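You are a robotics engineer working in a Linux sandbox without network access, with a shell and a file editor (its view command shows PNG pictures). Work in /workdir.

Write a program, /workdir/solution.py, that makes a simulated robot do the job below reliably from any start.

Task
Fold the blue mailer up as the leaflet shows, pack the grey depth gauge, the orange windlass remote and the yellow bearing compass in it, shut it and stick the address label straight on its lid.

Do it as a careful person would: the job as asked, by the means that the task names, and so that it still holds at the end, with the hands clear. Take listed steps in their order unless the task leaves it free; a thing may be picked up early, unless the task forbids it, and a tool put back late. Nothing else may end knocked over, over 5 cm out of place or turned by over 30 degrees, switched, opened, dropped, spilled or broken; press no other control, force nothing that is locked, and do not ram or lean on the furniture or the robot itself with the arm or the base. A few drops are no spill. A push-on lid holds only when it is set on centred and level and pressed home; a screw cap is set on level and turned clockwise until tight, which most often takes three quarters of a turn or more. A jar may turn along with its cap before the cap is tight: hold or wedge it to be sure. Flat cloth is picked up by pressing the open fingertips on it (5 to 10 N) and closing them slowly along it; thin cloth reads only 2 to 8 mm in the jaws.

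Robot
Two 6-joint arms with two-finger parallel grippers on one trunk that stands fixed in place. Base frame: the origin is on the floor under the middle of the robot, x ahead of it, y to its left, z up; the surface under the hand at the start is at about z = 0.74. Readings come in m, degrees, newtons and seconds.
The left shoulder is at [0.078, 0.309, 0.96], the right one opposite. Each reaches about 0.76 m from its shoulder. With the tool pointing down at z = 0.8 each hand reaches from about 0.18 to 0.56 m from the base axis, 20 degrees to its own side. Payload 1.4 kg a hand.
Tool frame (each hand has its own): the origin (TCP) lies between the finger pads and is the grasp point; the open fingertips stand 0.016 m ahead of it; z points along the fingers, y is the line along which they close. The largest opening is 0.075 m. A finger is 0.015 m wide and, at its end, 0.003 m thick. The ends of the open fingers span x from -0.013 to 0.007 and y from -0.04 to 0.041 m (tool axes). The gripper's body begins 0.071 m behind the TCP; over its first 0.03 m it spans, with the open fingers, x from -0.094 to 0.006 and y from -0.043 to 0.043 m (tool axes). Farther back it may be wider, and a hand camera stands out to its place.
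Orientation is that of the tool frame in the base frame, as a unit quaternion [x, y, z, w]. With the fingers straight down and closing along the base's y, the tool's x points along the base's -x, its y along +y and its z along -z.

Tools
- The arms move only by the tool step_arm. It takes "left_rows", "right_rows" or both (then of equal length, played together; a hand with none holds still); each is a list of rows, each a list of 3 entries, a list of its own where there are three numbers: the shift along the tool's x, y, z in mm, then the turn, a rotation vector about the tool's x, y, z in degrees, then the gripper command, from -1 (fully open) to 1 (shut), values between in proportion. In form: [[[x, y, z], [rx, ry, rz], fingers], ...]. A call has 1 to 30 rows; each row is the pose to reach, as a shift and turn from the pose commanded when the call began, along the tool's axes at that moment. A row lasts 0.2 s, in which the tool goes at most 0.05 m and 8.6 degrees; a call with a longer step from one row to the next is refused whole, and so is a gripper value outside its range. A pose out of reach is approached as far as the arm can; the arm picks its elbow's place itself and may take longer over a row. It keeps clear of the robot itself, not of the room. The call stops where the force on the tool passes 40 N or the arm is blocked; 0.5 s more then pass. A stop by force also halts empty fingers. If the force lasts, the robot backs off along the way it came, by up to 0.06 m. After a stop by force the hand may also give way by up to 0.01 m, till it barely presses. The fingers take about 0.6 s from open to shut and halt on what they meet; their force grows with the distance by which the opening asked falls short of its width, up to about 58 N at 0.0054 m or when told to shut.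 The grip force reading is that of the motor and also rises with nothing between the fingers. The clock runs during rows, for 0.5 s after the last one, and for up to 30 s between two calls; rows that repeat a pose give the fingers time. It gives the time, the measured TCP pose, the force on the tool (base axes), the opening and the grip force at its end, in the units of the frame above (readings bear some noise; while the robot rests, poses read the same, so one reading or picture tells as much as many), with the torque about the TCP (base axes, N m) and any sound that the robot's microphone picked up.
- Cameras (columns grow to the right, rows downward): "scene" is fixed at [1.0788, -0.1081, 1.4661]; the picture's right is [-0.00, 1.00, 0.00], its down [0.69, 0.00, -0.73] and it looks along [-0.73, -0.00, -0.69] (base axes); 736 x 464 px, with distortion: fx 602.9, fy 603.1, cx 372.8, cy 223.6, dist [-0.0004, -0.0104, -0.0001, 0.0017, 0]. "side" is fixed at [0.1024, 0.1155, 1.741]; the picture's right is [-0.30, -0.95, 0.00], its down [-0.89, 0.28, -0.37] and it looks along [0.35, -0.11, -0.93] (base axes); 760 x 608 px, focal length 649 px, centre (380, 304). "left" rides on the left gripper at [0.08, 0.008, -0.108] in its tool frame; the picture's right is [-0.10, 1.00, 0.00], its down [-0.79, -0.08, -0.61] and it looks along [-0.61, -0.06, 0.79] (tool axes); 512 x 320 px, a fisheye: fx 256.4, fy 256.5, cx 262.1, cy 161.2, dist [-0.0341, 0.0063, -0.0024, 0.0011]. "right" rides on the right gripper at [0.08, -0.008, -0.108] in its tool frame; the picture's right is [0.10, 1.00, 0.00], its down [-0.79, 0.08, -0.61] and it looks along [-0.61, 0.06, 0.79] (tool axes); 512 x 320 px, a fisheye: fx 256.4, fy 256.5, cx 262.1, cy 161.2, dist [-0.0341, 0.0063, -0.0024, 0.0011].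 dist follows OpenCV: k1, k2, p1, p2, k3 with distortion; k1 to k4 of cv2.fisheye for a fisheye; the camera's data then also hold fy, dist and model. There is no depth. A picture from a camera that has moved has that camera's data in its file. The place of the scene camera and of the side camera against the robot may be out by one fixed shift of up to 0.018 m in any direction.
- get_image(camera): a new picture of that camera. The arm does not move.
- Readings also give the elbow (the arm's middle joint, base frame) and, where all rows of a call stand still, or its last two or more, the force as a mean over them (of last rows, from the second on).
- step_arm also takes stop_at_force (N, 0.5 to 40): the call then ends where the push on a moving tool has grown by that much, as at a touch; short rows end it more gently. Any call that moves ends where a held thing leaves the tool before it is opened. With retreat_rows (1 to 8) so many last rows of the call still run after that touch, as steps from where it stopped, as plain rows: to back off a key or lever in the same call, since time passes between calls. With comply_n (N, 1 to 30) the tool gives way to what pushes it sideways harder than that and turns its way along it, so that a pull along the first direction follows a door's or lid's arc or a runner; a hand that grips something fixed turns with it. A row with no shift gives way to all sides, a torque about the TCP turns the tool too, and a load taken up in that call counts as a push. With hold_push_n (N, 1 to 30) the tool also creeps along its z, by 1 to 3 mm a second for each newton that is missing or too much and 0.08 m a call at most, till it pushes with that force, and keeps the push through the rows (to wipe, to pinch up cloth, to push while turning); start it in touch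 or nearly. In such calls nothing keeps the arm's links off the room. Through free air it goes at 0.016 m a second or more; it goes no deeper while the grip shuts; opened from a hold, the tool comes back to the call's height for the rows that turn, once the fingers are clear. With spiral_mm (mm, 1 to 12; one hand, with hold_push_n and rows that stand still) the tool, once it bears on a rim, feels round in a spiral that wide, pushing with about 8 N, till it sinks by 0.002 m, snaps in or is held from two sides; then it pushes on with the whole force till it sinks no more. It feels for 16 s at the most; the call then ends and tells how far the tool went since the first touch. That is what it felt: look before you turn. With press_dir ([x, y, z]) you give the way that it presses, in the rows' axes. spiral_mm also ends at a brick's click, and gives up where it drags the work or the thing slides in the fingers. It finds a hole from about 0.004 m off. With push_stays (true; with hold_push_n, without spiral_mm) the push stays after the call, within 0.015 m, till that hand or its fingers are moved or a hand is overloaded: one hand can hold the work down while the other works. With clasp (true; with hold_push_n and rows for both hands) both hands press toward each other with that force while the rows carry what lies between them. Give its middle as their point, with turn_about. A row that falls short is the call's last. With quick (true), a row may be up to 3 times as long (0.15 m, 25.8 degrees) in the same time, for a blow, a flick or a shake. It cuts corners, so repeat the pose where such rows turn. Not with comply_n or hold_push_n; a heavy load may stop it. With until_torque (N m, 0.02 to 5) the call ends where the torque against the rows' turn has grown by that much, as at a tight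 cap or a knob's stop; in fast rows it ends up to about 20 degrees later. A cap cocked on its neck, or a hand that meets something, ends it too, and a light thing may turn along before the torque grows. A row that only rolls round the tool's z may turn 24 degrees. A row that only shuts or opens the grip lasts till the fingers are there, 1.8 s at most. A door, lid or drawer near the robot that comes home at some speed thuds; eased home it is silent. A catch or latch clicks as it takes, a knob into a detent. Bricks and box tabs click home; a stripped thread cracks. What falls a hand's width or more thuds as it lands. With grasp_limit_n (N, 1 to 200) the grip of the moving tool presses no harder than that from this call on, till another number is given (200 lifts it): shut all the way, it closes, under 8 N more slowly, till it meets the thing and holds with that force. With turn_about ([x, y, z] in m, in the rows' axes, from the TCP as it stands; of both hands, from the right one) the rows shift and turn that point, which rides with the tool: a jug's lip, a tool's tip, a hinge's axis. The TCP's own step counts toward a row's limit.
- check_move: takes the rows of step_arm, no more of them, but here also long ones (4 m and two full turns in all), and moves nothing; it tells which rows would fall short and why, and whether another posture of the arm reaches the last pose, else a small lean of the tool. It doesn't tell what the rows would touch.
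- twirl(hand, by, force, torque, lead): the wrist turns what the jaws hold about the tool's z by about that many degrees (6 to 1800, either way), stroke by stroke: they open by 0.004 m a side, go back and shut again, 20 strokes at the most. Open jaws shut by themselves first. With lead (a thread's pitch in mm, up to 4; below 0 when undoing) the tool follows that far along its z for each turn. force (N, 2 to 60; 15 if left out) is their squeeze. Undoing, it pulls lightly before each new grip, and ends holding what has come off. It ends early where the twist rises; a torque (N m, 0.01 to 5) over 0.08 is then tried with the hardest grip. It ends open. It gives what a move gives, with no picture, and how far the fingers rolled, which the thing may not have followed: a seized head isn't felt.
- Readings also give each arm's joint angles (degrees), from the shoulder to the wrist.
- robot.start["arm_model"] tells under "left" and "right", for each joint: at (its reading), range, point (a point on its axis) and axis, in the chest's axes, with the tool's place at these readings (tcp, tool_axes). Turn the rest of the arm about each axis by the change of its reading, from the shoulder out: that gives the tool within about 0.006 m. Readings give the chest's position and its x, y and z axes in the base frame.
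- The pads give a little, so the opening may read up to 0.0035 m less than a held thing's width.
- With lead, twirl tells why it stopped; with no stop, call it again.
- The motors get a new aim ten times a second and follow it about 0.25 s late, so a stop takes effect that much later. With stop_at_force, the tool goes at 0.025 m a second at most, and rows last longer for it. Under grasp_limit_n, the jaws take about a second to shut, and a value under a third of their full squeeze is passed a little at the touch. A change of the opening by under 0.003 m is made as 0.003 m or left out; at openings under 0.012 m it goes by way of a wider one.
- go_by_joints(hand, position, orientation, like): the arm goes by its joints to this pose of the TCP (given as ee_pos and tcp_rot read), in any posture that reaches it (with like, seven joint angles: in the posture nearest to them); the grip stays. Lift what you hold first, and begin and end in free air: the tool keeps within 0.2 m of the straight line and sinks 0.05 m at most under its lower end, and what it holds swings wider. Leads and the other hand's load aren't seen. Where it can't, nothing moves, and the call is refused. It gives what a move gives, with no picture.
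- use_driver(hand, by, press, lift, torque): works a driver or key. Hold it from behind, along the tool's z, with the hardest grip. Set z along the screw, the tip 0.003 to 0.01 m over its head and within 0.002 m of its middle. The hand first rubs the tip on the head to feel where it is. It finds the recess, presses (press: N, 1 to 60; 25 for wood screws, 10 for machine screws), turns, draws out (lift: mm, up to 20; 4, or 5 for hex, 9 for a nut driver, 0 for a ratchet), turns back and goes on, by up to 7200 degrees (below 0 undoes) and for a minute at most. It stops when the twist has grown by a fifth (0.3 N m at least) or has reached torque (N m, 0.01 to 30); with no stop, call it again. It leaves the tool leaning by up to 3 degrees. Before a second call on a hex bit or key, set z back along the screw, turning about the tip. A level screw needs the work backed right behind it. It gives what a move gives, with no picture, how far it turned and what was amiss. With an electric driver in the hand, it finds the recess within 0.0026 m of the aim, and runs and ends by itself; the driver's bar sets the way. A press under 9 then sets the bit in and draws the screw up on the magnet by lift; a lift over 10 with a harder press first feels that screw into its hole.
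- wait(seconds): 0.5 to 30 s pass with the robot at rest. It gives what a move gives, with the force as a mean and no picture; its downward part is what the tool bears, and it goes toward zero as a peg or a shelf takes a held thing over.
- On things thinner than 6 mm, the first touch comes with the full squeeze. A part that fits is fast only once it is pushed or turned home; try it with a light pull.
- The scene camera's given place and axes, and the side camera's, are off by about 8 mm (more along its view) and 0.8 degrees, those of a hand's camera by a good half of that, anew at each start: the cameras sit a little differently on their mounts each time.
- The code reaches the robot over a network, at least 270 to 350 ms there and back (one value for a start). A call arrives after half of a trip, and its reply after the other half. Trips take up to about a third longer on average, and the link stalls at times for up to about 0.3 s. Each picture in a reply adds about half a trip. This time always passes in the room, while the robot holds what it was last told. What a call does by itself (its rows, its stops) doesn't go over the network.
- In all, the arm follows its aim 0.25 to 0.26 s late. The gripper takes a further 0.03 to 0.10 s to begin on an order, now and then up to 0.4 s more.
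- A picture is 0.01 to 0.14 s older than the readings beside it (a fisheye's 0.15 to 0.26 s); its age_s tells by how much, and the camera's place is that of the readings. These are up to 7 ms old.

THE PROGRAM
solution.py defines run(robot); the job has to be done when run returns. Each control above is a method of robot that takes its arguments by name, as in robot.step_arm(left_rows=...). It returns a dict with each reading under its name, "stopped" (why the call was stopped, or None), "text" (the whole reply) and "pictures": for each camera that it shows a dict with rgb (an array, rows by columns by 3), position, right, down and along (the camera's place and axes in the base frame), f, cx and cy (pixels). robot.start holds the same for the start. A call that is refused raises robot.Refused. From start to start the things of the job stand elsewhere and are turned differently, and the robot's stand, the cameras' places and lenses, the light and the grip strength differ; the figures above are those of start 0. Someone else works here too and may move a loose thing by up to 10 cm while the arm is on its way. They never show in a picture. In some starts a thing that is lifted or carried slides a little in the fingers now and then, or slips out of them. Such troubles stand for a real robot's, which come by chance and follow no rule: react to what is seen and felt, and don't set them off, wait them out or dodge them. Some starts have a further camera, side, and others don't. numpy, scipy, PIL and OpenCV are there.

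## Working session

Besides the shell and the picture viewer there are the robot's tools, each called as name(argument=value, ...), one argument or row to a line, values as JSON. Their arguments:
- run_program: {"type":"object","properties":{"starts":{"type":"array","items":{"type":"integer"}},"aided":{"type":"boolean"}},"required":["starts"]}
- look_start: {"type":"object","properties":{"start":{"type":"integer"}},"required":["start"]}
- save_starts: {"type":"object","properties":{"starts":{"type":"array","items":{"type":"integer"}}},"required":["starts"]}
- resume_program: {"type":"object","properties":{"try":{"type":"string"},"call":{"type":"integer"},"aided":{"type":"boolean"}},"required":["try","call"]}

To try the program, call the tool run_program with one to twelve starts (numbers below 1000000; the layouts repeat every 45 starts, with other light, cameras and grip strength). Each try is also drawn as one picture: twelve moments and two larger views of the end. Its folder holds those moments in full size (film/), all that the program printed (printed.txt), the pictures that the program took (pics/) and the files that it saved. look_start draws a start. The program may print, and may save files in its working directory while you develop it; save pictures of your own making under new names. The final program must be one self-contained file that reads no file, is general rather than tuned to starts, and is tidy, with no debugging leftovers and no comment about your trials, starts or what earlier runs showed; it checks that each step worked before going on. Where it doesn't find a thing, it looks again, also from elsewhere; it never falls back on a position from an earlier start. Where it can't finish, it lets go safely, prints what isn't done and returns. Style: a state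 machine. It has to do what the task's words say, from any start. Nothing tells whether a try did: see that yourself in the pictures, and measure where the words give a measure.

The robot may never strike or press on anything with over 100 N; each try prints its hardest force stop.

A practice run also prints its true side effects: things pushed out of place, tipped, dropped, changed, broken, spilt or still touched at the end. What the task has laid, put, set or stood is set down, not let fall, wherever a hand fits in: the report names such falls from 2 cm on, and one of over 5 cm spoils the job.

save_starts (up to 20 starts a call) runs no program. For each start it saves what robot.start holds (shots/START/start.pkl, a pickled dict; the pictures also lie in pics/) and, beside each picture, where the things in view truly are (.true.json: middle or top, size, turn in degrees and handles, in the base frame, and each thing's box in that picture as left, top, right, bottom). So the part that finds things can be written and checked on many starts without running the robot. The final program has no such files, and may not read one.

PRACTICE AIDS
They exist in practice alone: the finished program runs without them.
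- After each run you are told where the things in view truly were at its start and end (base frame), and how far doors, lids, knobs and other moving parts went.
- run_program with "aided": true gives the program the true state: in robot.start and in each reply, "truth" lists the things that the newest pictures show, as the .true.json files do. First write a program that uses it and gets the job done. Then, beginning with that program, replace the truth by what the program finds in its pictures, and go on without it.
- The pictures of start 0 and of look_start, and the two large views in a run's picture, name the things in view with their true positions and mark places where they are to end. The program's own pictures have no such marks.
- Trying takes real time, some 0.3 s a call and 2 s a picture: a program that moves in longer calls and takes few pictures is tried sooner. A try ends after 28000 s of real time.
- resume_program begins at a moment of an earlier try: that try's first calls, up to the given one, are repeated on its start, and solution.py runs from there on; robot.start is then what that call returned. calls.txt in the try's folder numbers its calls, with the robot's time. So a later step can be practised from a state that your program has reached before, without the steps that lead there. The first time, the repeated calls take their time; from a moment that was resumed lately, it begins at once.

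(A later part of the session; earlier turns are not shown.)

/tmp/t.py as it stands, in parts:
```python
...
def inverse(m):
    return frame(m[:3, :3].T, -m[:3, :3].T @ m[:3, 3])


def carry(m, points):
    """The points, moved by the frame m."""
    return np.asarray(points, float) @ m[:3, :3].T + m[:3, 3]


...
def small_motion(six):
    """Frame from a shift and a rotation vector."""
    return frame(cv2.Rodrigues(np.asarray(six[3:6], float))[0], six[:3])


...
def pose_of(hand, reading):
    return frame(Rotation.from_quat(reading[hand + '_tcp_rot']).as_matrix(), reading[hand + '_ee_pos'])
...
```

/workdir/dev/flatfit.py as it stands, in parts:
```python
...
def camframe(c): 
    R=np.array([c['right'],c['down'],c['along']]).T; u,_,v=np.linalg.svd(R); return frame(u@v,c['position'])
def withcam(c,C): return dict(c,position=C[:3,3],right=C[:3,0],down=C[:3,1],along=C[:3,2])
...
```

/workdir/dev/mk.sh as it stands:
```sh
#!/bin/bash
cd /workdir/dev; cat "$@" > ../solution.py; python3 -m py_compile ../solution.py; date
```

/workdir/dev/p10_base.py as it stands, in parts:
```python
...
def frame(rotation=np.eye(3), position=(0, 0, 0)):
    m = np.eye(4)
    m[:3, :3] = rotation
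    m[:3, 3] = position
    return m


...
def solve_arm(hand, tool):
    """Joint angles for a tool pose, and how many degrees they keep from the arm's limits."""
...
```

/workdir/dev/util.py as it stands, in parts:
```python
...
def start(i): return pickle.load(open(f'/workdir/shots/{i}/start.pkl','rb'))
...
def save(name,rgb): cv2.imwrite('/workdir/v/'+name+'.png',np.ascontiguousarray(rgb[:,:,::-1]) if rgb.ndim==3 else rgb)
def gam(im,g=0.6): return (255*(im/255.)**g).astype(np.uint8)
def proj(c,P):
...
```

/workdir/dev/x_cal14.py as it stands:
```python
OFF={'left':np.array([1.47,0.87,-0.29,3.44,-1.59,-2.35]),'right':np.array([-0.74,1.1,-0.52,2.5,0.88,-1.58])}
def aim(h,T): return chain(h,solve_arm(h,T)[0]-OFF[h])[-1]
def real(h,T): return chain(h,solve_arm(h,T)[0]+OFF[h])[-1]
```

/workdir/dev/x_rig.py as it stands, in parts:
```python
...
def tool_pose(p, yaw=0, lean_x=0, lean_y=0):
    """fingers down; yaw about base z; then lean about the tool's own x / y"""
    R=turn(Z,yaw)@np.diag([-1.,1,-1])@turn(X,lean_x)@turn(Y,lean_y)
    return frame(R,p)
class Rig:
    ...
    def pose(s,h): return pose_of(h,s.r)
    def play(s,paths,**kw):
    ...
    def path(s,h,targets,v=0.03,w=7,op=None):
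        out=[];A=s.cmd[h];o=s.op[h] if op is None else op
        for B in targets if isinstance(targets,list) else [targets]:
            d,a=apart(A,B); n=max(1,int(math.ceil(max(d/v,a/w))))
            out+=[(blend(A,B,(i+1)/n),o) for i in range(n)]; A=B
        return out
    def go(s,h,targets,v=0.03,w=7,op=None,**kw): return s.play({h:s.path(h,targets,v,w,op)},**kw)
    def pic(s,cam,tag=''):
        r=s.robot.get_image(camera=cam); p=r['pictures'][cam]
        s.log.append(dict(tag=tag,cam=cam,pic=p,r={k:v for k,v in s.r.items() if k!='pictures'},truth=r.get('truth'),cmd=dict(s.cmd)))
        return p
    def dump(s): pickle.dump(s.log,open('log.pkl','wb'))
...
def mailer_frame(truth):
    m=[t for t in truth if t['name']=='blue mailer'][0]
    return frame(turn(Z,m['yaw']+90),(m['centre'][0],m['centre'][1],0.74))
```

View /workdir/v/a.png

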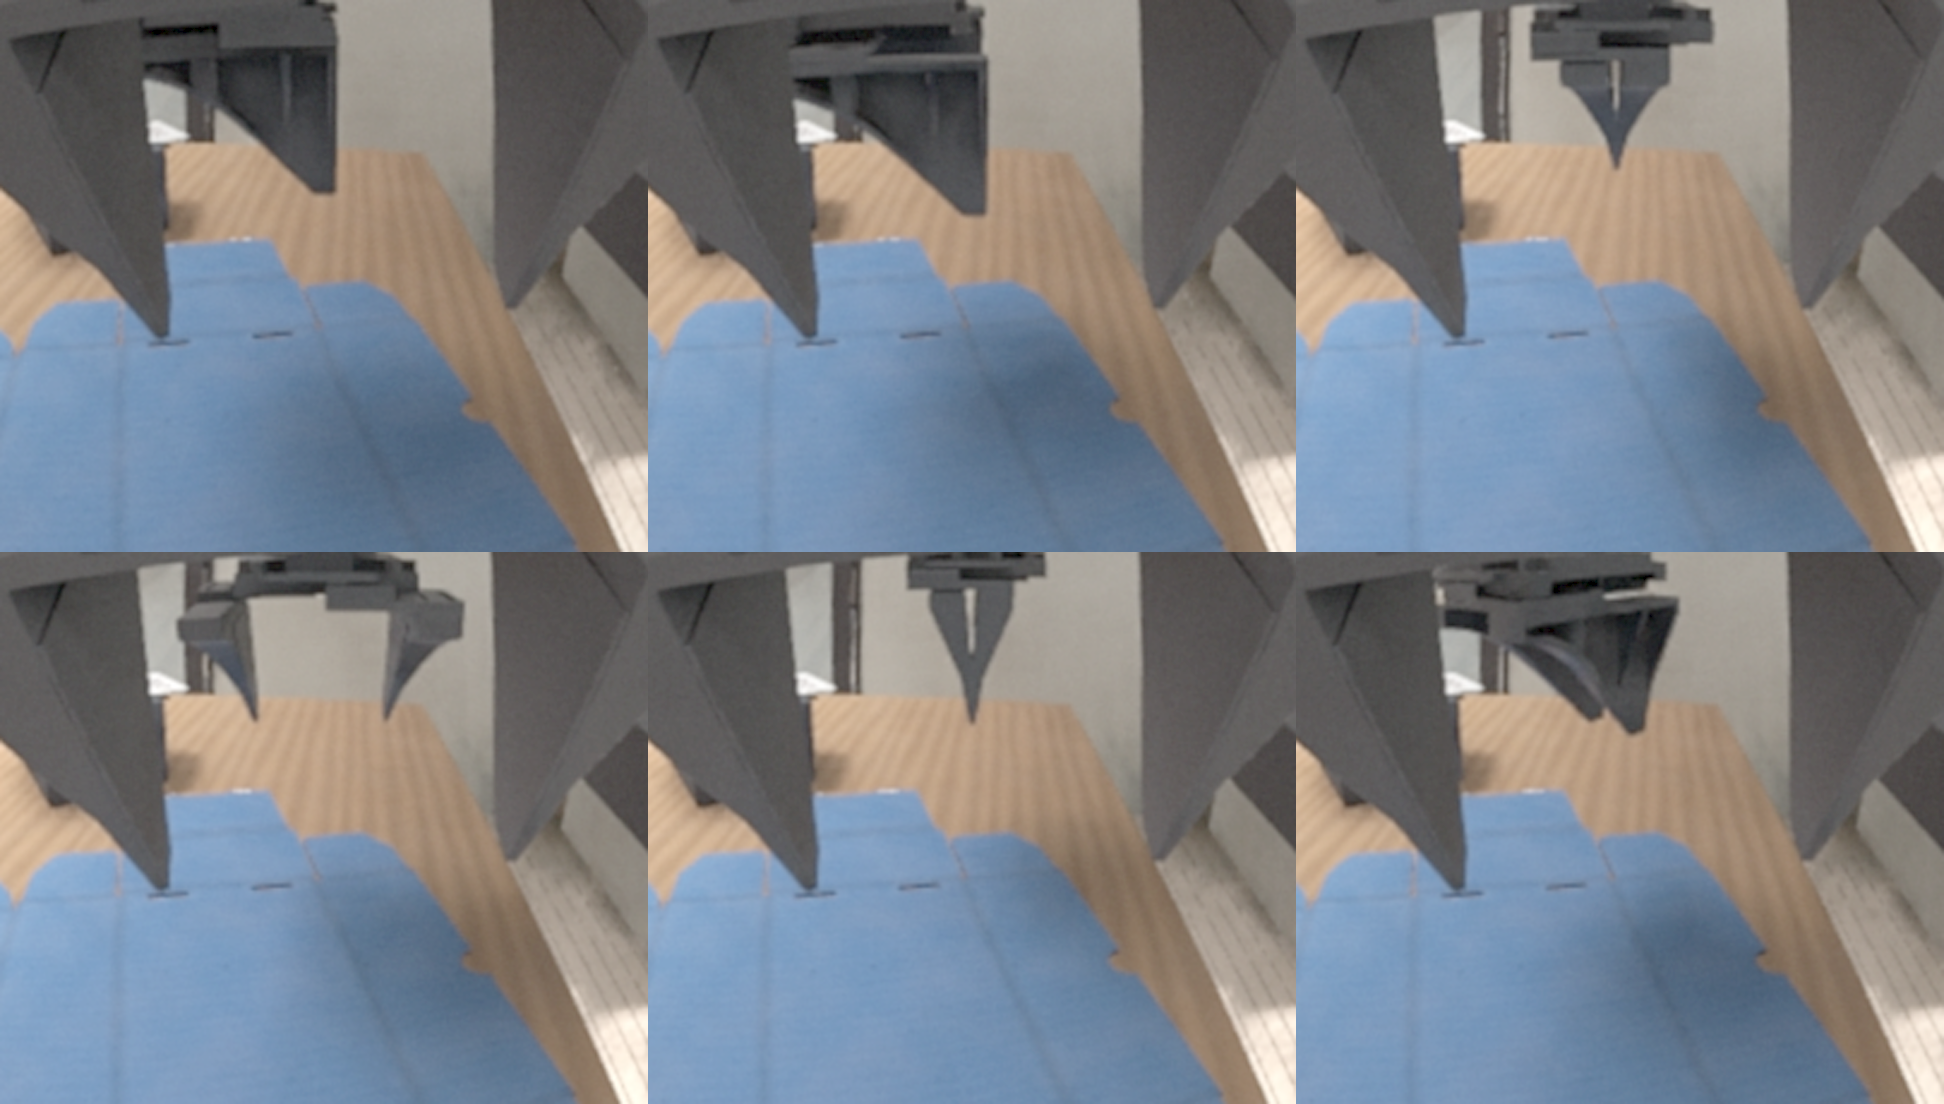

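View /workdir/v/b.png

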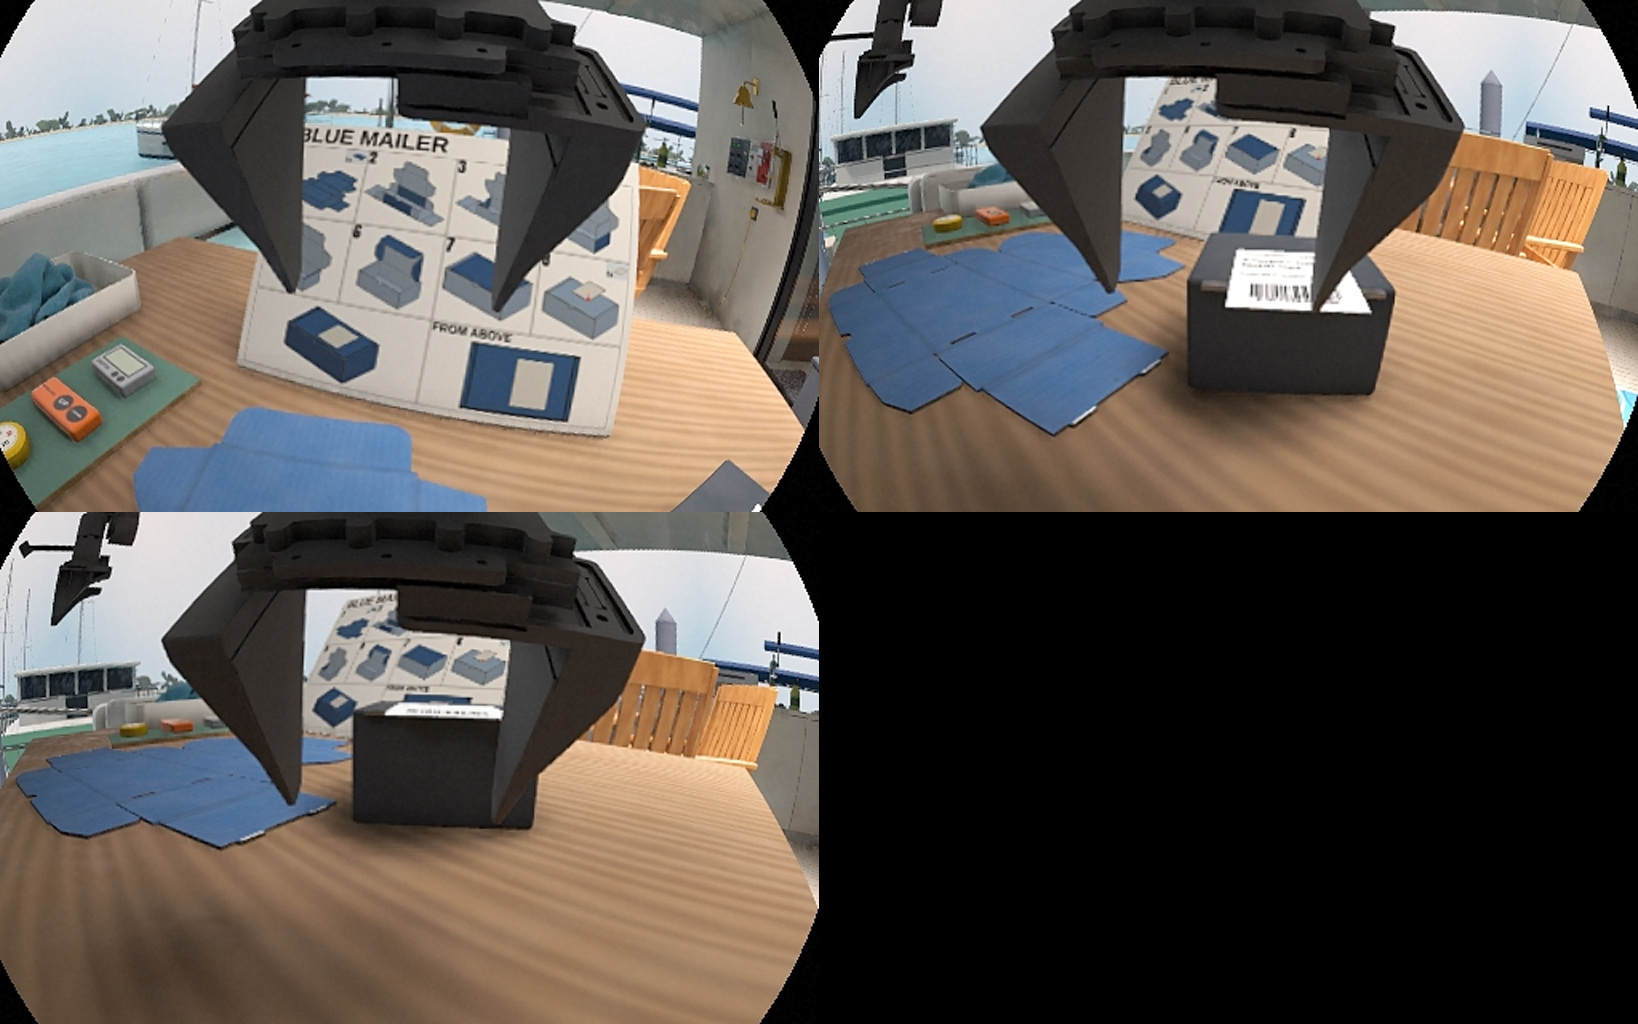

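```bash
cd /workdir/dev; cat > gm.py <<'E'
from flatfit import *
exec(open('x_cal14.py').read())
L=pickle.load(open('../runs/006_start14/log.pkl','rb'))
MT=small_motion(np.r_[np.array([1.59,2.47,11.65])/1000,np.radians([0.08,0.12,-0.11])])
def rect(l,plane,rng,S=0.00025,C=None):
    c=l['pic']; T=real('right',pose_of('right',l['r']))
    if C is None:
        P=pose_of('left',l['r']); C=real('left',P)@inverse(P)@camframe(c)@MT
    A,B=np.meshgrid(np.arange(rng[0],rng[1],S),np.arange(rng[2],rng[3],S))
    pts=np.stack([A,0*A+plane[1],B],-1) if plane[0]=='y' else np.stack([0*A+plane[1],A,B],-1)
    px=proj(withcam(c,C),carry(T,pts)).astype(np.float32)
    im=gam(cv2.remap(c['rgb'],px[...,0],px[...,1],cv2.INTER_CUBIC),0.55)
    for a in np.arange(-0.3,0.3,0.01):
        x=int(round((a-rng[0])/S)); y=int(round((a-rng[2])/S)); col=(255,0,0) if abs(a)<1e-6 else (255,255,0)
        if 0<=x<im.shape[1]: im[::4,x]=col
        if 0<=y<im.shape[0]: im[y,::4]=col
    return im
l=[x for x in L if x['cam']=='left']
save('a',np.hstack([rect(l[0],('y',0),(-0.09,0.02,-0.1,0.03)),rect(l[4],('x',0.005),(-0.06,0.06,-0.1,0.03)),rect(l[3],('x',-0.005),(-0.08,0.08,-0.1,0.03))]))
# leaflet "from above" in several starts
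out=[]
for i in (1,4,5,7,9,12,13,20):
    im=start(i)['pictures']['side']['rgb']; out.append(cv2.resize(im[:304],(570,228)))
save('b',np.vstack([np.hstack(out[j*2:j*2+2]) for j in range(4)]))
E
python3 gm.py
```

```text
(no output)
```

View /workdir/v/a.png

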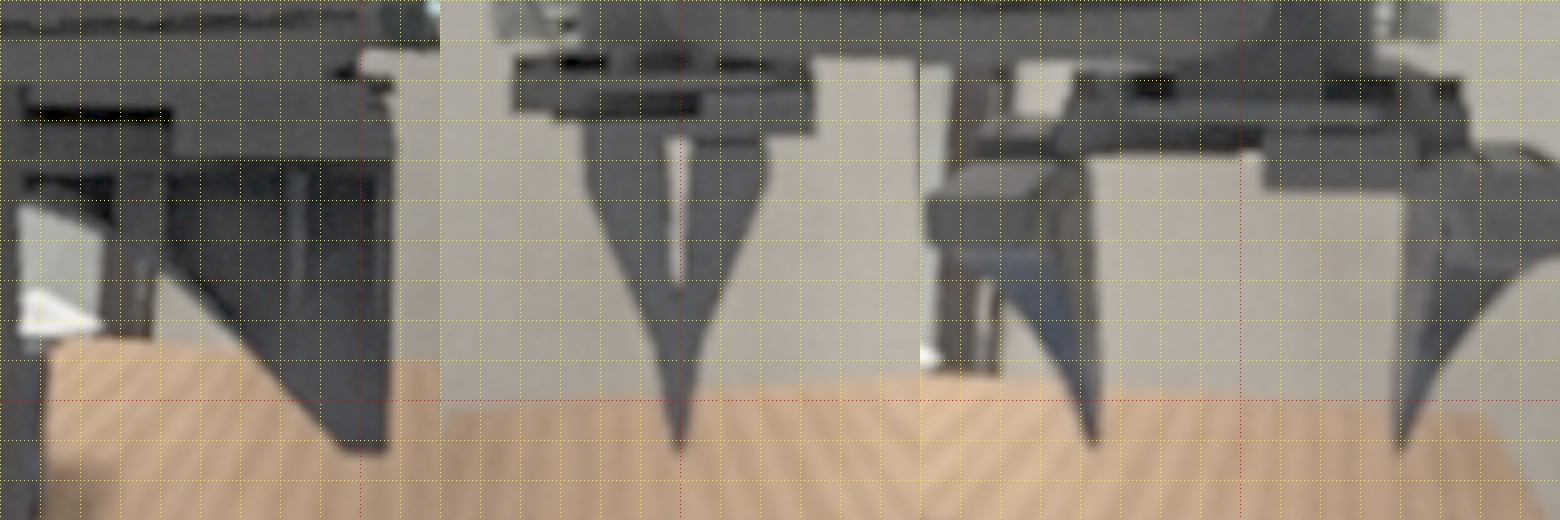

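View /workdir/v/b.png

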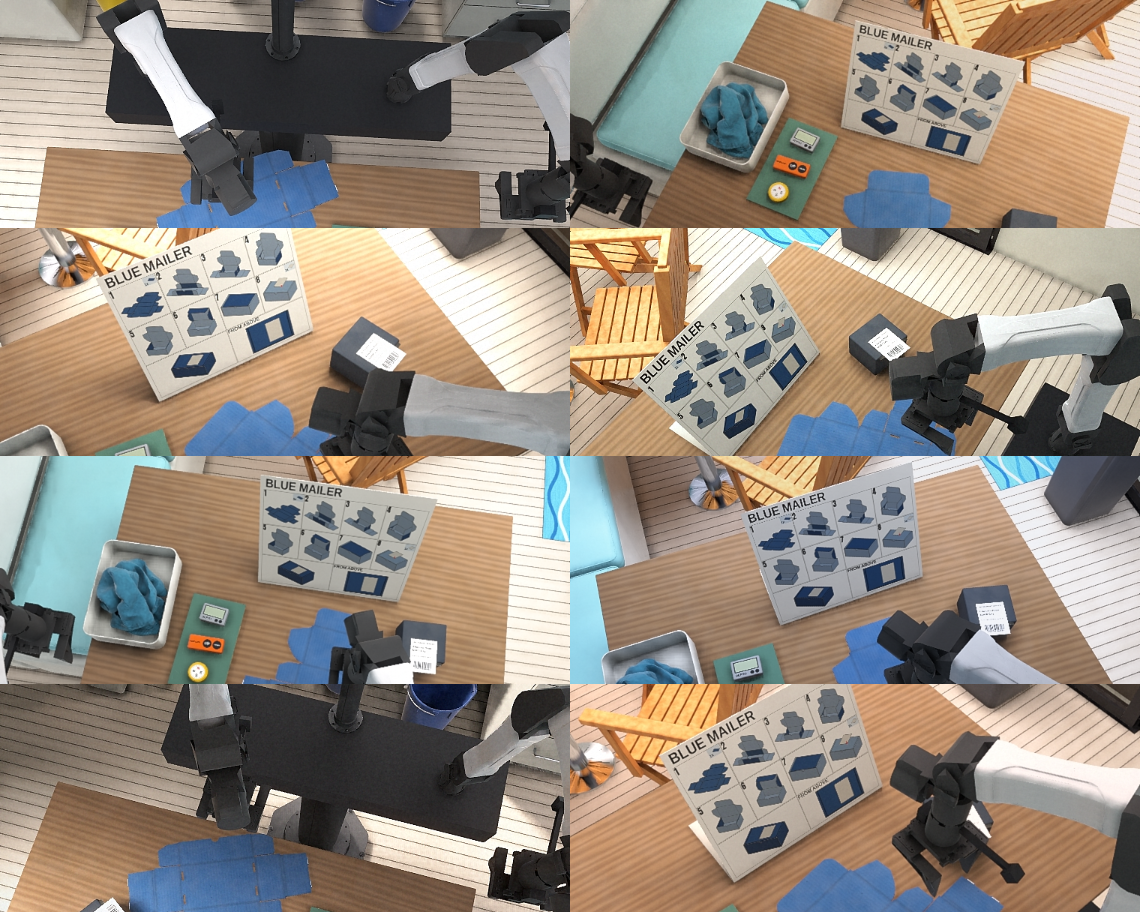

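```bash
cd /workdir/dev; cat >> x_cal14.py <<'E'
TIP=np.array([0.001,0,0.015])
def tip_pose(M,p,yaw,lx=0,ly=0):
    R=M[:3,:3]@tool_pose((0,0,0),yaw,lx,ly)[:3,:3]
    return frame(R,carry(M,p)-R@TIP)
def tip_now(g,M,h): return carry(inverse(M),carry(real(h,g.pose(h)),TIP))
def at(h,M,p,yaw,lx=0,ly=0):
    T=tip_pose(M,np.array(p)/1000.,yaw,lx,ly)
    if solve_arm(h,T)[1]<0: print('UNREACH',h,p,solve_arm(h,T))
    return aim(h,T)
def rep(g,M,h,tag=''):
    T=g.r.get('truth') or []
    a='  '.join((t['name'].replace('blue mailer ','').replace('right','R').replace('left','L')+' %.0f'%t['now']) for t in T if 'now' in t and abs(t['now'])>=0.5)
    m=[t for t in T if t['name']=='blue mailer']
    m=' box %s %s %s'%(m[0]['centre'],m[0]['yaw'],m[0]['tilt']) if m else ''
    print(tag,h[0],'tip',(tip_now(g,M,h)*1000).round(1),'F',(M[:3,:3].T@g.r[h+'_ft_force']).round(1),a,m)
E
cat > e3.py <<'E'
def run(robot):
    g=Rig(robot); M=mailer_frame(robot.start['truth'])
    g.play({'left':g.path('left',at('left',M,(40,85,100),-90,0,-20),op=0),'right':g.path('right',at('right',M,(-140,-70,60),90,25),op=0)})
    for z in (20,10,6,3,0,-3,-6,-9):
        g.go('left',at('left',M,(40,85,z),-90,0,-20),v=0.02); rep(g,M,'left',z)
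    for z in (15,6,3,0,-3):
        g.go('right',at('right',M,(-140,-70,z),90,25),v=0.02); rep(g,M,'right',z)
    g.pic('right')
    for u in (-134,-130,-126,-122,-118):
        g.go('right',at('right',M,(u,-70,-3),90,25),v=0.002); rep(g,M,'right',u)
    g.pic('right')
    for z in (0,3,6,10,14):
        g.go('right',at('right',M,(-118,-70,z),90,25),v=0.002); rep(g,M,'right',z)
    g.pic('right')
    for a in (25,40,60,75,90):
        g.go('right',at('right',M,(-61.5-52*math.cos(math.radians(a)),-70,50*math.sin(math.radians(a))),90,25),v=0.006); rep(g,M,'right',a)
    g.pic('right'); g.pic('scene')
    g.go('right',at('right',M,(-125,-70,45),90,25),v=0.01); rep(g,M,'right','back')
    for i in range(4): g.r=robot.wait(seconds=3); rep(g,M,'right','wait')
    g.pic('scene')
    g.dump()
E
./mk.sh p10_base.py x_rig.py x_cal14.py e3.py
```

```text
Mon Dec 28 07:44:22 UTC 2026
```

run_program(
  starts=[14],
  aided=true,
)

```text
start 14: the program ran to its end; ended at 59 s after 40 calls; force stops 0; side effects: ml box is still touched; picture: runs/007_start14/film.png
truly, at the start (base frame, m): blue mailer middle [0.394, -0.033, 0.741], turned -76.0 degrees; grey depth gauge middle [0.628, 0.269, 0.758], turned -97.0 degrees; blue mailer inside top [0.397, -0.032, 0.743], turned -76.0 degrees; orange windlass remote middle [0.538, 0.275, 0.758], turned -90.0 degrees; yellow bearing compass middle [0.454, 0.281, 0.758], turned -94.0 degrees; address label middle [0.533, -0.335, 0.815], turned -53.0 degrees; blue mailer front wall middle [0.302, -0.057, 0.741], turned to 0.0 degrees (shut 90.0, open 0.0); blue mailer right front ear middle [0.334, -0.18, 0.741], turned to -0.0 degrees (shut 90.0, open 0.0); blue mailer right outer wall middle [0.427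, -0.166, 0.741], turned to 0.0 degrees (shut 90.0, open 0.0); blue mailer right wall top middle [0.436, -0.202, 0.741], turned to 0.0 degrees (shut 90.0, open 0.0); blue mailer right inner wall middle [0.445, -0.237, 0.741], turned to 0.0 degrees (shut 90.0, open 0.0); blue mailer left front ear middle [0.271, 0.067, 0.741], turned to -0.0 degrees (shut 90.0, open 0.0); blue mailer right back ear middle [0.516, -0.134, 0.741], turned to 0.0 degrees (shut 90.0, open 0.0); blue mailer back wall middle [0.486, -0.01, 0.741], turned to -0.0 degrees (shut 90.0, open 0.0); blue mailer left outer wall middle [0.36, 0.099, 0.741], turned to 0.0 degrees (shut 90.0, open 0.0); blue mailer left wall top middle [0.351, 0.135, 0.741], turned to 0.0 degrees (shut 90.0, open 0.0)
truly, at the end (base frame, m): blue mailer middle [0.398, -0.035, 0.742], turned -74.0 degrees; grey depth gauge middle [0.628, 0.269, 0.758], turned -97.0 degrees; blue mailer inside top [0.401, -0.034, 0.743], turned -74.0 degrees; orange windlass remote middle [0.538, 0.275, 0.758], turned -90.0 degrees; yellow bearing compass middle [0.454, 0.281, 0.758], turned -94.0 degrees; address label middle [0.533, -0.335, 0.815], turned -53.0 degrees; blue mailer left back ear middle [0.453, 0.113, 0.742], turned to 0.0 degrees (shut 90.0, open 0.0); blue mailer left outer wall middle [0.36, 0.097, 0.742], turned to 0.0 degrees (shut 90.0, open 0.0); blue mailer right front ear middle [0.342, -0.183, 0.742], turned to 0.0 degrees (shut 90.0, open 0.0); blue mailer front wall middle [0.306, -0.061, 0.742], turned to -0.0 degrees (shut 90.0, open 0.0); blue mailer back wall middle [0.489, -0.009, 0.742], turned to 0.0 degrees (shut 90.0, open 0.0); blue mailer left wall top middle [0.35, 0.132, 0.742], turned to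 -0.0 degrees (shut 90.0, open 0.0); blue mailer left inner wall middle [0.34, 0.167, 0.742], turned to -0.0 degrees (shut 90.0, open 0.0); blue mailer left lid wing middle [0.547, 0.13, 0.742], turned to 0.0 degrees (shut 90.0, open 0.0); blue mailer left front ear middle [0.273, 0.062, 0.742], turned to 0.0 degrees (shut 90.0, open 0.0); blue mailer right outer wall middle [0.435, -0.167, 0.742], turned to -0.0 degrees (shut 90.0, open 0.0)
truly, parts that move: blue mailer front wall turns from 90 (shut) to 0 (open) degrees: 0 at the start, 0 to 0 on the way, -0 at the end; blue mailer right front ear turns from 90 (shut) to 0 (open) degrees: -0 at the start, -0 to -0 on the way, 0 at the end; blue mailer right outer wall turns from 90 (shut) to 0 (open) degrees: 0 at the start, 0 to 0 on the way, -0 at the end; blue mailer right wall top turns from 90 (shut) to 0 (open) degrees: 0 at the start, 0 to 0 on the way, -0 at the end; blue mailer right inner wall turns from 90 (shut) to 0 (open) degrees: 0 at the start, 0 to 0 on the way, 0 at the end; blue mailer left front ear turns from 90 (shut) to 0 (open) degrees: -0 at the start, -0 to -0 on the way, 0 at the end; blue mailer right back ear turns from 90 (shut) to 0 (open) degrees: 0 at the start, 0 to 0 on the way, 0 at the end; blue mailer back wall turns from 90 (shut) to 0 (open) degrees: -0 at the start, -0 to -0 on the way, 0 at the end
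ox [0.394, -0.033, 0.741] -76.0 0
-3 l tip [41.7 84.1  4.3] F [-0.5  0.   2.2]   box [0.394, -0.033, 0.741] -76.0 0
-6 l tip [41.4 83.8  4. ] F [-0.5  1.7  4.1]   box [0.394, -0.033, 0.742] -76.0 0
-9 l tip [41.  83.2  3.8] F [-1.8  3.9  6.6]   box [0.394, -0.033, 0.742] -76.0 0
15 r tip [-138.8  -69.2   17.1] F [-0.4 -0.2  0.4]   box [0.394, -0.033, 0.742] -76.0 0
6 r tip [-139.8  -68.9    8.1] F [ 0.4 -0.1  0.8]   box [0.394, -0.033, 0.742] -76.0 0
3 r tip [-140.2  -69.4    4.2] F [-0.1 -0.5  0.1]   box [0.394, -0.033, 0.742] -76.0 0
0 r tip [-139.8  -70.1    2.8] F [-2.1  0.5  5.6]   box [0.394, -0.033, 0.742] -76.0 0
-3 r tip [-139.9  -70.2    2.6] F [-5.5  0.3 11.5]   box [0.394, -0.033, 0.742] -76.0 0
-134 r tip [-139.5  -70.7    2.7] F [-8.4  1.6 12.7]   box [0.394, -0.033, 0.742] -76.0 0
-130 r tip [-139.2  -71.3    2.4] F [-11.5   1.8  16.5]   box [0.394, -0.033, 0.742] -76.0 0
-126 r tip [-139.   -71.7    2.6] F [-13.6   3.3  19.9]   box [0.394, -0.033, 0.742] -76.0 0
-122 r tip [-138.7  -72.     2.4] F [-13.9   4.3  20.7]   box [0.394, -0.033, 0.742] -76.0 0
-118 r tip [-138.4  -72.2    2.2] F [-16.6   3.7  25.4]   box [0.394, -0.033, 0.742] -76.0 0
0 r tip [-138.4  -72.1    2.6] F [-11.4   2.7  17.3]   box [0.394, -0.033, 0.742] -76.0 0
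3 r tip [-138.3  -72.3    2.6] F [-10.2   2.4  13.4]   box [0.394, -0.033, 0.742] -76.0 0
6 r tip [-138.1  -72.4    2.8] F [-9.   3.2 11.8]   box [0.394, -0.033, 0.742] -76.0 0
10 r tip [-127.5  -73.     6.9] F [ 0.8  0.2 -0.4]   box [0.397, -0.035, 0.742] -74.0 0
14 r tip [-121.   -70.    11.7] F [-0.   0.4  0. ]   box [0.397, -0.035, 0.742] -74.0 0
25 r tip [-109.8  -71.3   19.5] F [-0.4  0.8 -0.2]   box [0.397, -0.035, 0.742] -74.0 0
40 r tip [-102.5  -71.2   29.9] F [-0.4 -0.5 -0.1]   box [0.397, -0.035, 0.742] -74.0 0
60 r tip [-89.1 -70.9  40.9] F [-0.3 -0.   0. ]   box [0.397, -0.035, 0.742] -74.0 0
75 r tip [-75.2 -69.8  49.2] F [-0.4 -0.2  0.4]   box [0.397, -0.035, 0.742] -74.0 0
90 r tip [-62.1 -69.1  51.2] F [-1.2 -0.3  0.8]   box [0.397, -0.035, 0.742] -74.0 0
back r tip [-125.5  -70.1   43.8] F [ 2.   0.9 -0.5]   box [0.397, -0.035, 0.742] -74.0 0
wait r tip [-125.6  -70.2   43.7] F [ 1.1  0.1 -1. ]   box [0.397, -0.035, 0.742] -74.0 0
wait r tip [-125.7  -70.3   43.7] F [-0.5 -0.1 -0.3]   box [0.398, -0.035, 0.742] -74.0 0
wait r tip [-125.8  -70.3   43.7] F [0.2 0.5 0. ]   box [0.398, -0.035, 0.742] -74.0 0
wait r tip [-125.8  -70.3   43.7] F [ 0.3 -0.2 -0.6]   box [0.398, -0.035, 0.742] -74.0 0
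```

```bash
cd /workdir/dev; cat > last.py <<'E'
from util import *
import sys
d=sorted(glob.glob('../runs/*'))[-1]
L=pickle.load(open(d+'/log.pkl','rb'))
sel=eval('L['+sys.argv[1]+']') if len(sys.argv)>1 else L
ims=[]
for l in sel:
    im=l['pic']['rgb']
    if l['cam'] in('scene','side'):
        p=proj(l['pic'],np.array([0.39,-0.04,0.8])); x=int(np.clip(p[0]-200,0,im.shape[1]-400)); y=int(np.clip(p[1]-125,0,im.shape[0]-250)); im=im[y:y+250,x:x+400]
    im=cv2.resize(im,(640,400),interpolation=cv2.INTER_CUBIC); cv2.putText(im,str(l['tag']),(5,20),0,0.6,(0,255,0),2); ims.append(im)
n=3 if len(ims)>4 else 2
while len(ims)%n: ims.append(0*ims[0])
save('a',gam(np.vstack([np.hstack(ims[j:j+n]) for j in range(0,len(ims),n)]),0.8))
E
python3 last.py; cat $(ls -d ../runs/* | tail -1)/printed.txt | head -20
```

```text
20 l tip [42.3 83.2 24.1] F [-0.6  0.8  0.3]   box [0.394, -0.033, 0.741] -76.0 0
10 l tip [42.  83.4 13.9] F [0.8 0.1 0.3]   box [0.394, -0.033, 0.741] -76.0 0
6 l tip [41.8 84.4 10.4] F [-0.4  0.3  0.7]   box [0.394, -0.033, 0.741] -76.0 0
3 l tip [41.5 84.1  5.6] F [-0.   0.3  1.1]   box [0.394, -0.033, 0.741] -76.0 0
0 l tip [41.6 83.7  4.5] F [-0.9  0.5  0.8]   box [0.394, -0.033, 0.741] -76.0 0
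-3 l tip [41.7 84.1  4.3] F [-0.5  0.   2.2]   box [0.394, -0.033, 0.741] -76.0 0
-6 l tip [41.4 83.8  4. ] F [-0.5  1.7  4.1]   box [0.394, -0.033, 0.742] -76.0 0
-9 l tip [41.  83.2  3.8] F [-1.8  3.9  6.6]   box [0.394, -0.033, 0.742] -76.0 0
15 r tip [-138.8  -69.2   17.1] F [-0.4 -0.2  0.4]   box [0.394, -0.033, 0.742] -76.0 0
6 r tip [-139.8  -68.9    8.1] F [ 0.4 -0.1  0.8]   box [0.394, -0.033, 0.742] -76.0 0
3 r tip [-140.2  -69.4    4.2] F [-0.1 -0.5  0.1]   box [0.394, -0.033, 0.742] -76.0 0
0 r tip [-139.8  -70.1    2.8] F [-2.1  0.5  5.6]   box [0.394, -0.033, 0.742] -76.0 0
-3 r tip [-139.9  -70.2    2.6] F [-5.5  0.3 11.5]   box [0.394, -0.033, 0.742] -76.0 0
-134 r tip [-139.5  -70.7    2.7] F [-8.4  1.6 12.7]   box [0.394, -0.033, 0.742] -76.0 0
-130 r tip [-139.2  -71.3    2.4] F [-11.5   1.8  16.5]   box [0.394, -0.033, 0.742] -76.0 0
-126 r tip [-139.   -71.7    2.6] F [-13.6   3.3  19.9]   box [0.394, -0.033, 0.742] -76.0 0
-122 r tip [-138.7  -72.     2.4] F [-13.9   4.3  20.7]   box [0.394, -0.033, 0.742] -76.0 0
-118 r tip [-138.4  -72.2    2.2] F [-16.6   3.7  25.4]   box [0.394, -0.033, 0.742] -76.0 0
0 r tip [-138.4  -72.1    2.6] F [-11.4   2.7  17.3]   box [0.394, -0.033, 0.742] -76.0 0
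3 r tip [-138.3  -72.3    2.6] F [-10.2   2.4  13.4]   box [0.394, -0.033, 0.742] -76.0 0
```

View /workdir/v/a.png

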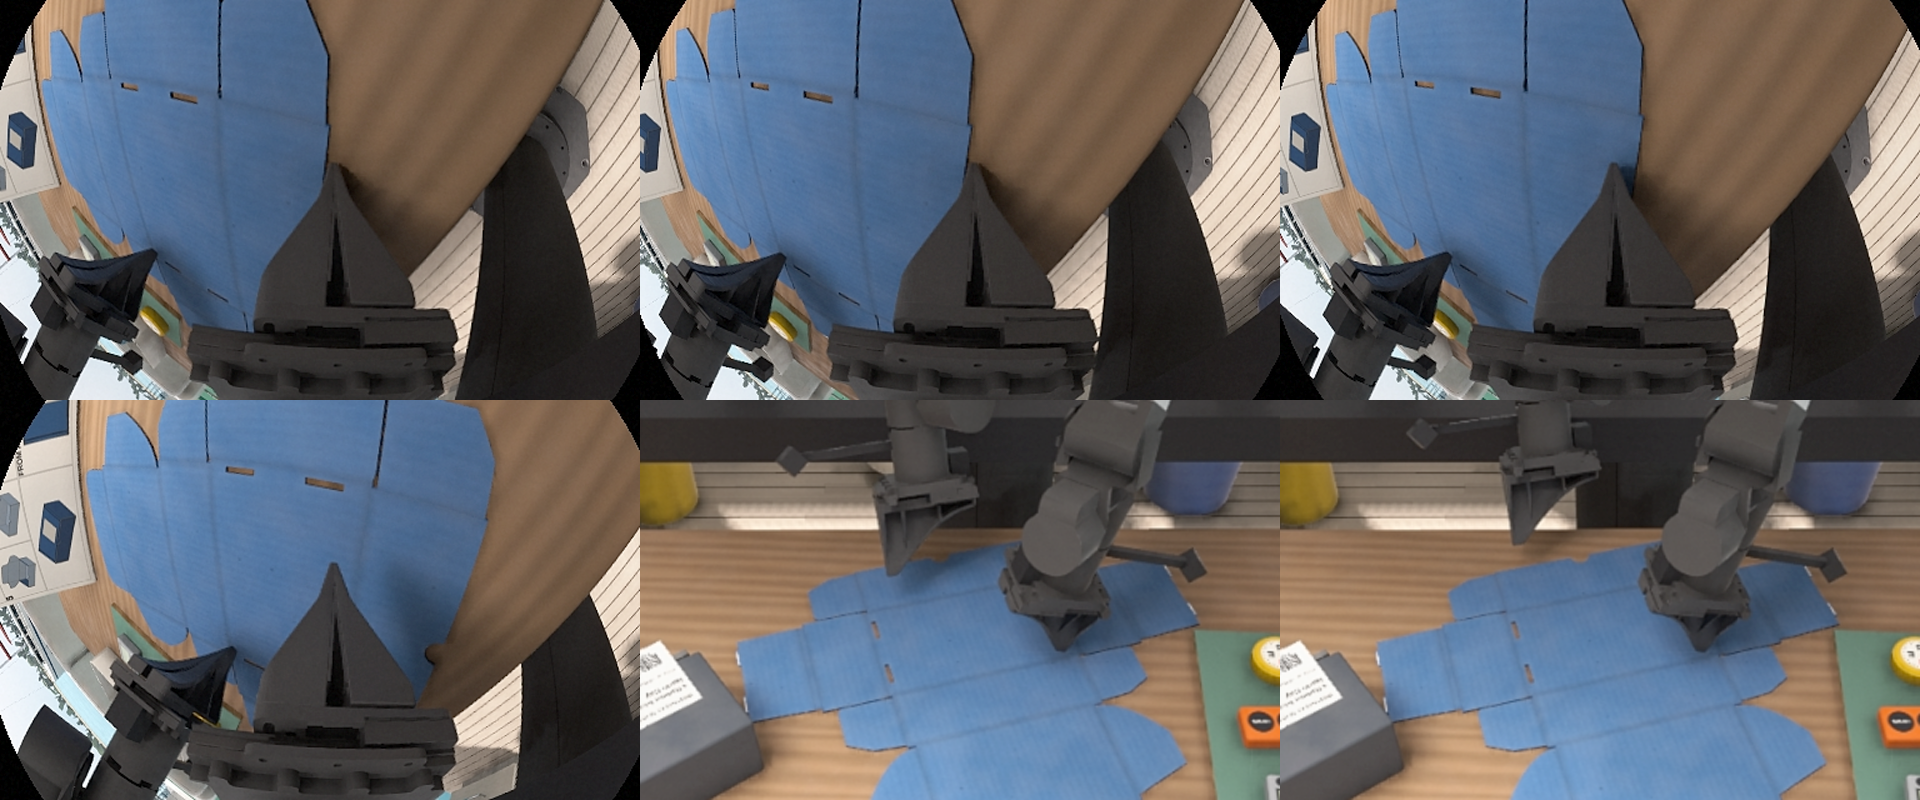

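```bash
cd /workdir/dev; cat >> x_cal14.py <<'E'
def touch(g,M,h,p,ori,z0=12,z1=-8,step=1.5):
    """go down until the measured height stops following; returns the commanded z at touch and the measured z"""
    g.go(h,at(h,M,(p[0],p[1],z0),*ori),v=0.02); last=None
    z=z0
    while z>z1:
        z-=step
        g.go(h,at(h,M,(p[0],p[1],z),*ori)); now=tip_now(g,M,h)[2]*1000
        if last is not None and len(last)>=2 and last[-2]-now<0.5*step and now-z>2: break
        last=(last or [])+[now]
    return z,now
def cur(g):
    return mailer_frame(g.r['truth'])
E
cat > e4.py <<'E'
def run(robot):
    g=Rig(robot); M=mailer_frame(robot.start['truth'])
    g.play({'left':g.path('left',at('left',M,(40,20,100),0,0,-20),op=0.075),'right':g.path('right',at('right',M,(-140,-30,60),90,0),op=0)})
    g.go('left',at('left',M,(40,20,15),0,0,-20))
    g.go('left',at('left',M,(40,20,-10),0,0,-20),v=0.01); rep(g,M,'left')
    for name,ori in (('vert',(90,0,0)),('lean10',(90,10,0)),('lean20',(90,20,0)),('xedge',(0,0,0))):
        M=cur(g); print(name)
        if name=='xedge': ori=(90,-10,0)
        g.go('right',at('right',M,(-140,-30,30),*ori))
        zc,zm=touch(g,M,'right',(-136,-30),ori); rep(g,M,'right','touch %.1f'%zc)
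        z=zc+2
        for u in (-132,-128,-124,-120):
            g.go('right',at('right',M,(u,-30,z),*ori),v=0.002); rep(g,M,'right',u)
        for dz in (3,6,10,15):
            g.go('right',at('right',M,(-120+dz*.2,-30,z+dz),*ori),v=0.002); rep(g,M,'right',dz)
        g.pic('right',name)
        g.go('right',at('right',M,(-145,-30,20),*ori),v=0.01); rep(g,M,'right','off')
    g.dump()
E
./mk.sh p10_base.py x_rig.py x_cal14.py e4.py
cat > pr.sh <<'E'
#!/bin/bash
cat $(ls -d /workdir/runs/* | tail -1)/printed.txt
E
chmod +x pr.sh
```

```text
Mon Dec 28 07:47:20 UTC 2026
```

run_program(
  starts=[14],
  aided=true,
)

```text
start 14: the program ran to its end; ended at 98 s after 81 calls; force stops 0; side effects: none; picture: runs/008_start14/film.png
truly, at the start (base frame, m): blue mailer middle [0.394, -0.033, 0.741], turned -76.0 degrees; grey depth gauge middle [0.628, 0.269, 0.758], turned -97.0 degrees; blue mailer inside top [0.397, -0.032, 0.743], turned -76.0 degrees; orange windlass remote middle [0.538, 0.275, 0.758], turned -90.0 degrees; yellow bearing compass middle [0.454, 0.281, 0.758], turned -94.0 degrees; address label middle [0.533, -0.335, 0.815], turned -53.0 degrees; blue mailer front wall middle [0.302, -0.057, 0.741], turned to 0.0 degrees (shut 90.0, open 0.0); blue mailer right front ear middle [0.334, -0.18, 0.741], turned to -0.0 degrees (shut 90.0, open 0.0); blue mailer right outer wall middle [0.427, -0.166, 0.741], turned to 0.0 degrees (shut 90.0, open 0.0); blue mailer right wall top middle [0.436, -0.202, 0.741], turned to 0.0 degrees (shut 90.0, open 0.0); blue mailer right inner wall middle [0.445, -0.237, 0.741], turned to 0.0 degrees (shut 90.0, open 0.0); blue mailer left front ear middle [0.271, 0.067, 0.741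], turned to -0.0 degrees (shut 90.0, open 0.0); blue mailer right back ear middle [0.516, -0.134, 0.741], turned to 0.0 degrees (shut 90.0, open 0.0); blue mailer back wall middle [0.486, -0.01, 0.741], turned to -0.0 degrees (shut 90.0, open 0.0); blue mailer left outer wall middle [0.36, 0.099, 0.741], turned to 0.0 degrees (shut 90.0, open 0.0); blue mailer left wall top middle [0.351, 0.135, 0.741], turned to 0.0 degrees (shut 90.0, open 0.0)
truly, at the end (base frame, m): blue mailer middle [0.409, -0.03, 0.742], turned -73.0 degrees; grey depth gauge middle [0.628, 0.269, 0.758], turned -97.0 degrees; blue mailer inside top [0.412, -0.029, 0.743], turned -73.0 degrees; orange windlass remote middle [0.539, 0.275, 0.758], turned -90.0 degrees; yellow bearing compass middle [0.454, 0.281, 0.758], turned -94.0 degrees; address label middle [0.533, -0.335, 0.815], turned -53.0 degrees; blue mailer left outer wall middle [0.369, 0.101, 0.742], turned to 0.0 degrees (shut 90.0, open 0.0); blue mailer front wall middle [0.318, -0.058, 0.742], turned to -0.0 degrees (shut 90.0, open 0.0); blue mailer left wall top middle [0.358, 0.136, 0.742], turned to -0.0 degrees (shut 90.0, open 0.0); blue mailer left back ear middle [0.461, 0.119, 0.742], turned to 0.0 degrees (shut 90.0, open 0.0); blue mailer right front ear middle [0.356, -0.179, 0.742], turned to 0.0 degrees (shut 90.0, open 0.0); blue mailer left inner wall middle [0.348, 0.171, 0.742], turned to -0.0 degrees (shut 90.0, open 0.0); blue mailer left front ear middle [0.282, 0.065, 0.742], turned to 0.0 degrees (shut 90.0, open 0.0); blue mailer back wall middle [0.5, -0.002, 0.742], turned to 0.0 degrees (shut 90.0, open 0.0); blue mailer left lid wing middle [0.556, 0.137, 0.742], turned to 0.0 degrees (shut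 90.0, open 0.0); blue mailer right outer wall middle [0.448, -0.161, 0.742], turned to -0.0 degrees (shut 90.0, open 0.0)
truly, parts that move: blue mailer front wall turns from 90 (shut) to 0 (open) degrees: 0 at the start, 0 to 0 on the way, -0 at the end; blue mailer right front ear turns from 90 (shut) to 0 (open) degrees: -0 at the start, -0 to -0 on the way, 0 at the end; blue mailer right outer wall turns from 90 (shut) to 0 (open) degrees: 0 at the start, 0 to 0 on the way, -0 at the end; blue mailer right wall top turns from 90 (shut) to 0 (open) degrees: 0 at the start, 0 to 0 on the way, 0 at the end; blue mailer right inner wall turns from 90 (shut) to 0 (open) degrees: 0 at the start, 0 to 0 on the way, 0 at the end; blue mailer left front ear turns from 90 (shut) to 0 (open) degrees: -0 at the start, -0 to -0 on the way, 0 at the end; blue mailer right back ear turns from 90 (shut) to 0 (open) degrees: 0 at the start, 0 to 0 on the way, 0 at the end; blue mailer back wall turns from 90 (shut) to 0 (open) degrees: -0 at the start, -0 to -0 on the way, 0 at the end
  18.7] F [ 0.7  0.4 -0.6]   box [0.411, -0.029, 0.742] -73.0 0
xedge
STOP None ['right hand out of reach, approached as far as the arm can: row 5 (row 5: the arm would meet the other arm; short by 0.003 m and 4.0 degrees)', "right joints allow a turn about the tool's z of: [0.0, -60.0]"]
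touch 1.5 r tip [-136.3  -28.5    4.2] F [ 0.5 -0.4  2.4]   box [0.411, -0.029, 0.742] -73.0 0
-132 r tip [-133.6  -29.5    4.7] F [-0.7 -1.3  0.6]   box [0.411, -0.029, 0.742] -73.0 0
-128 r tip [-133.   -29.5    4.2] F [-1.9 -0.6  1.3]   box [0.411, -0.029, 0.742] -73.0 0
STOP None ['right hand out of reach, approached as far as the arm can: row 2 (row 2: the arm would meet the other arm; short by 0.003 m and 0.0 degrees)', "right joints allow a turn about the tool's z of: [0.0, -50.0]"]
-124 r tip [-133.   -29.5    4.2] F [-0.9 -0.7  0.4]   box [0.411, -0.029, 0.742] -73.0 0
STOP None ['right hand out of reach, approached as far as the arm can: row 3 (row 3: the arm would meet the other arm; short by 0.004 m and 0.0 degrees)', "right joints allow a turn about the tool's z of: [0.0, -50.0]"]
-120 r tip [-133.   -29.7    4.3] F [-2.1  0.3  0.8]   box [0.411, -0.029, 0.742] -73.0 0
STOP None ['right hand out of reach, approached as far as the arm can: row 2 (row 2: the arm would meet the other arm; short by 0.003 m and 0.0 degrees)', "right joints allow a turn about the tool's z of: [0.0, -50.0]"]
3 r tip [-133.   -29.7    4.3] F [-0.6 -0.6  0.8]   box [0.411, -0.029, 0.742] -73.0 0
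STOP None ['right hand out of reach, approached as far as the arm can: row 2 (row 2: the arm would meet the other arm; short by 0.003 m and 0.0 degrees)', "right joints allow a turn about the tool's z of: [0.0, -50.0]"]
6 r tip [-133.   -29.6    4.3] F [-0.5 -1.   0.7]   box [0.411, -0.029, 0.742] -73.0 0
STOP None ['right hand out of reach, approached as far as the arm can: row 3 (row 3: the arm would meet the other arm; short by 0.004 m and 0.0 degrees)', "right joints allow a turn about the tool's z of: [0.0, -50.0]"]
10 r tip [-133.   -29.6    4.3] F [-1.6  0.2  0.8]   box [0.411, -0.029, 0.742] -73.0 0
STOP None ['right hand out of reach, approached as far as the arm can: row 3 (row 3: the arm would meet the other arm; short by 0.005 m and 0.0 degrees)', "right joints allow a turn about the tool's z of: [0.0, -50.0]"]
15 r tip [-132.9  -29.6    4.3] F [-1.8 -0.5  1.3]   box [0.411, -0.029, 0.742] -73.0 0
off r tip [-154.4  -29.7    2. ] F [1.4 0.4 1.4]   box [0.409, -0.03, 0.742] -73.0 0
```

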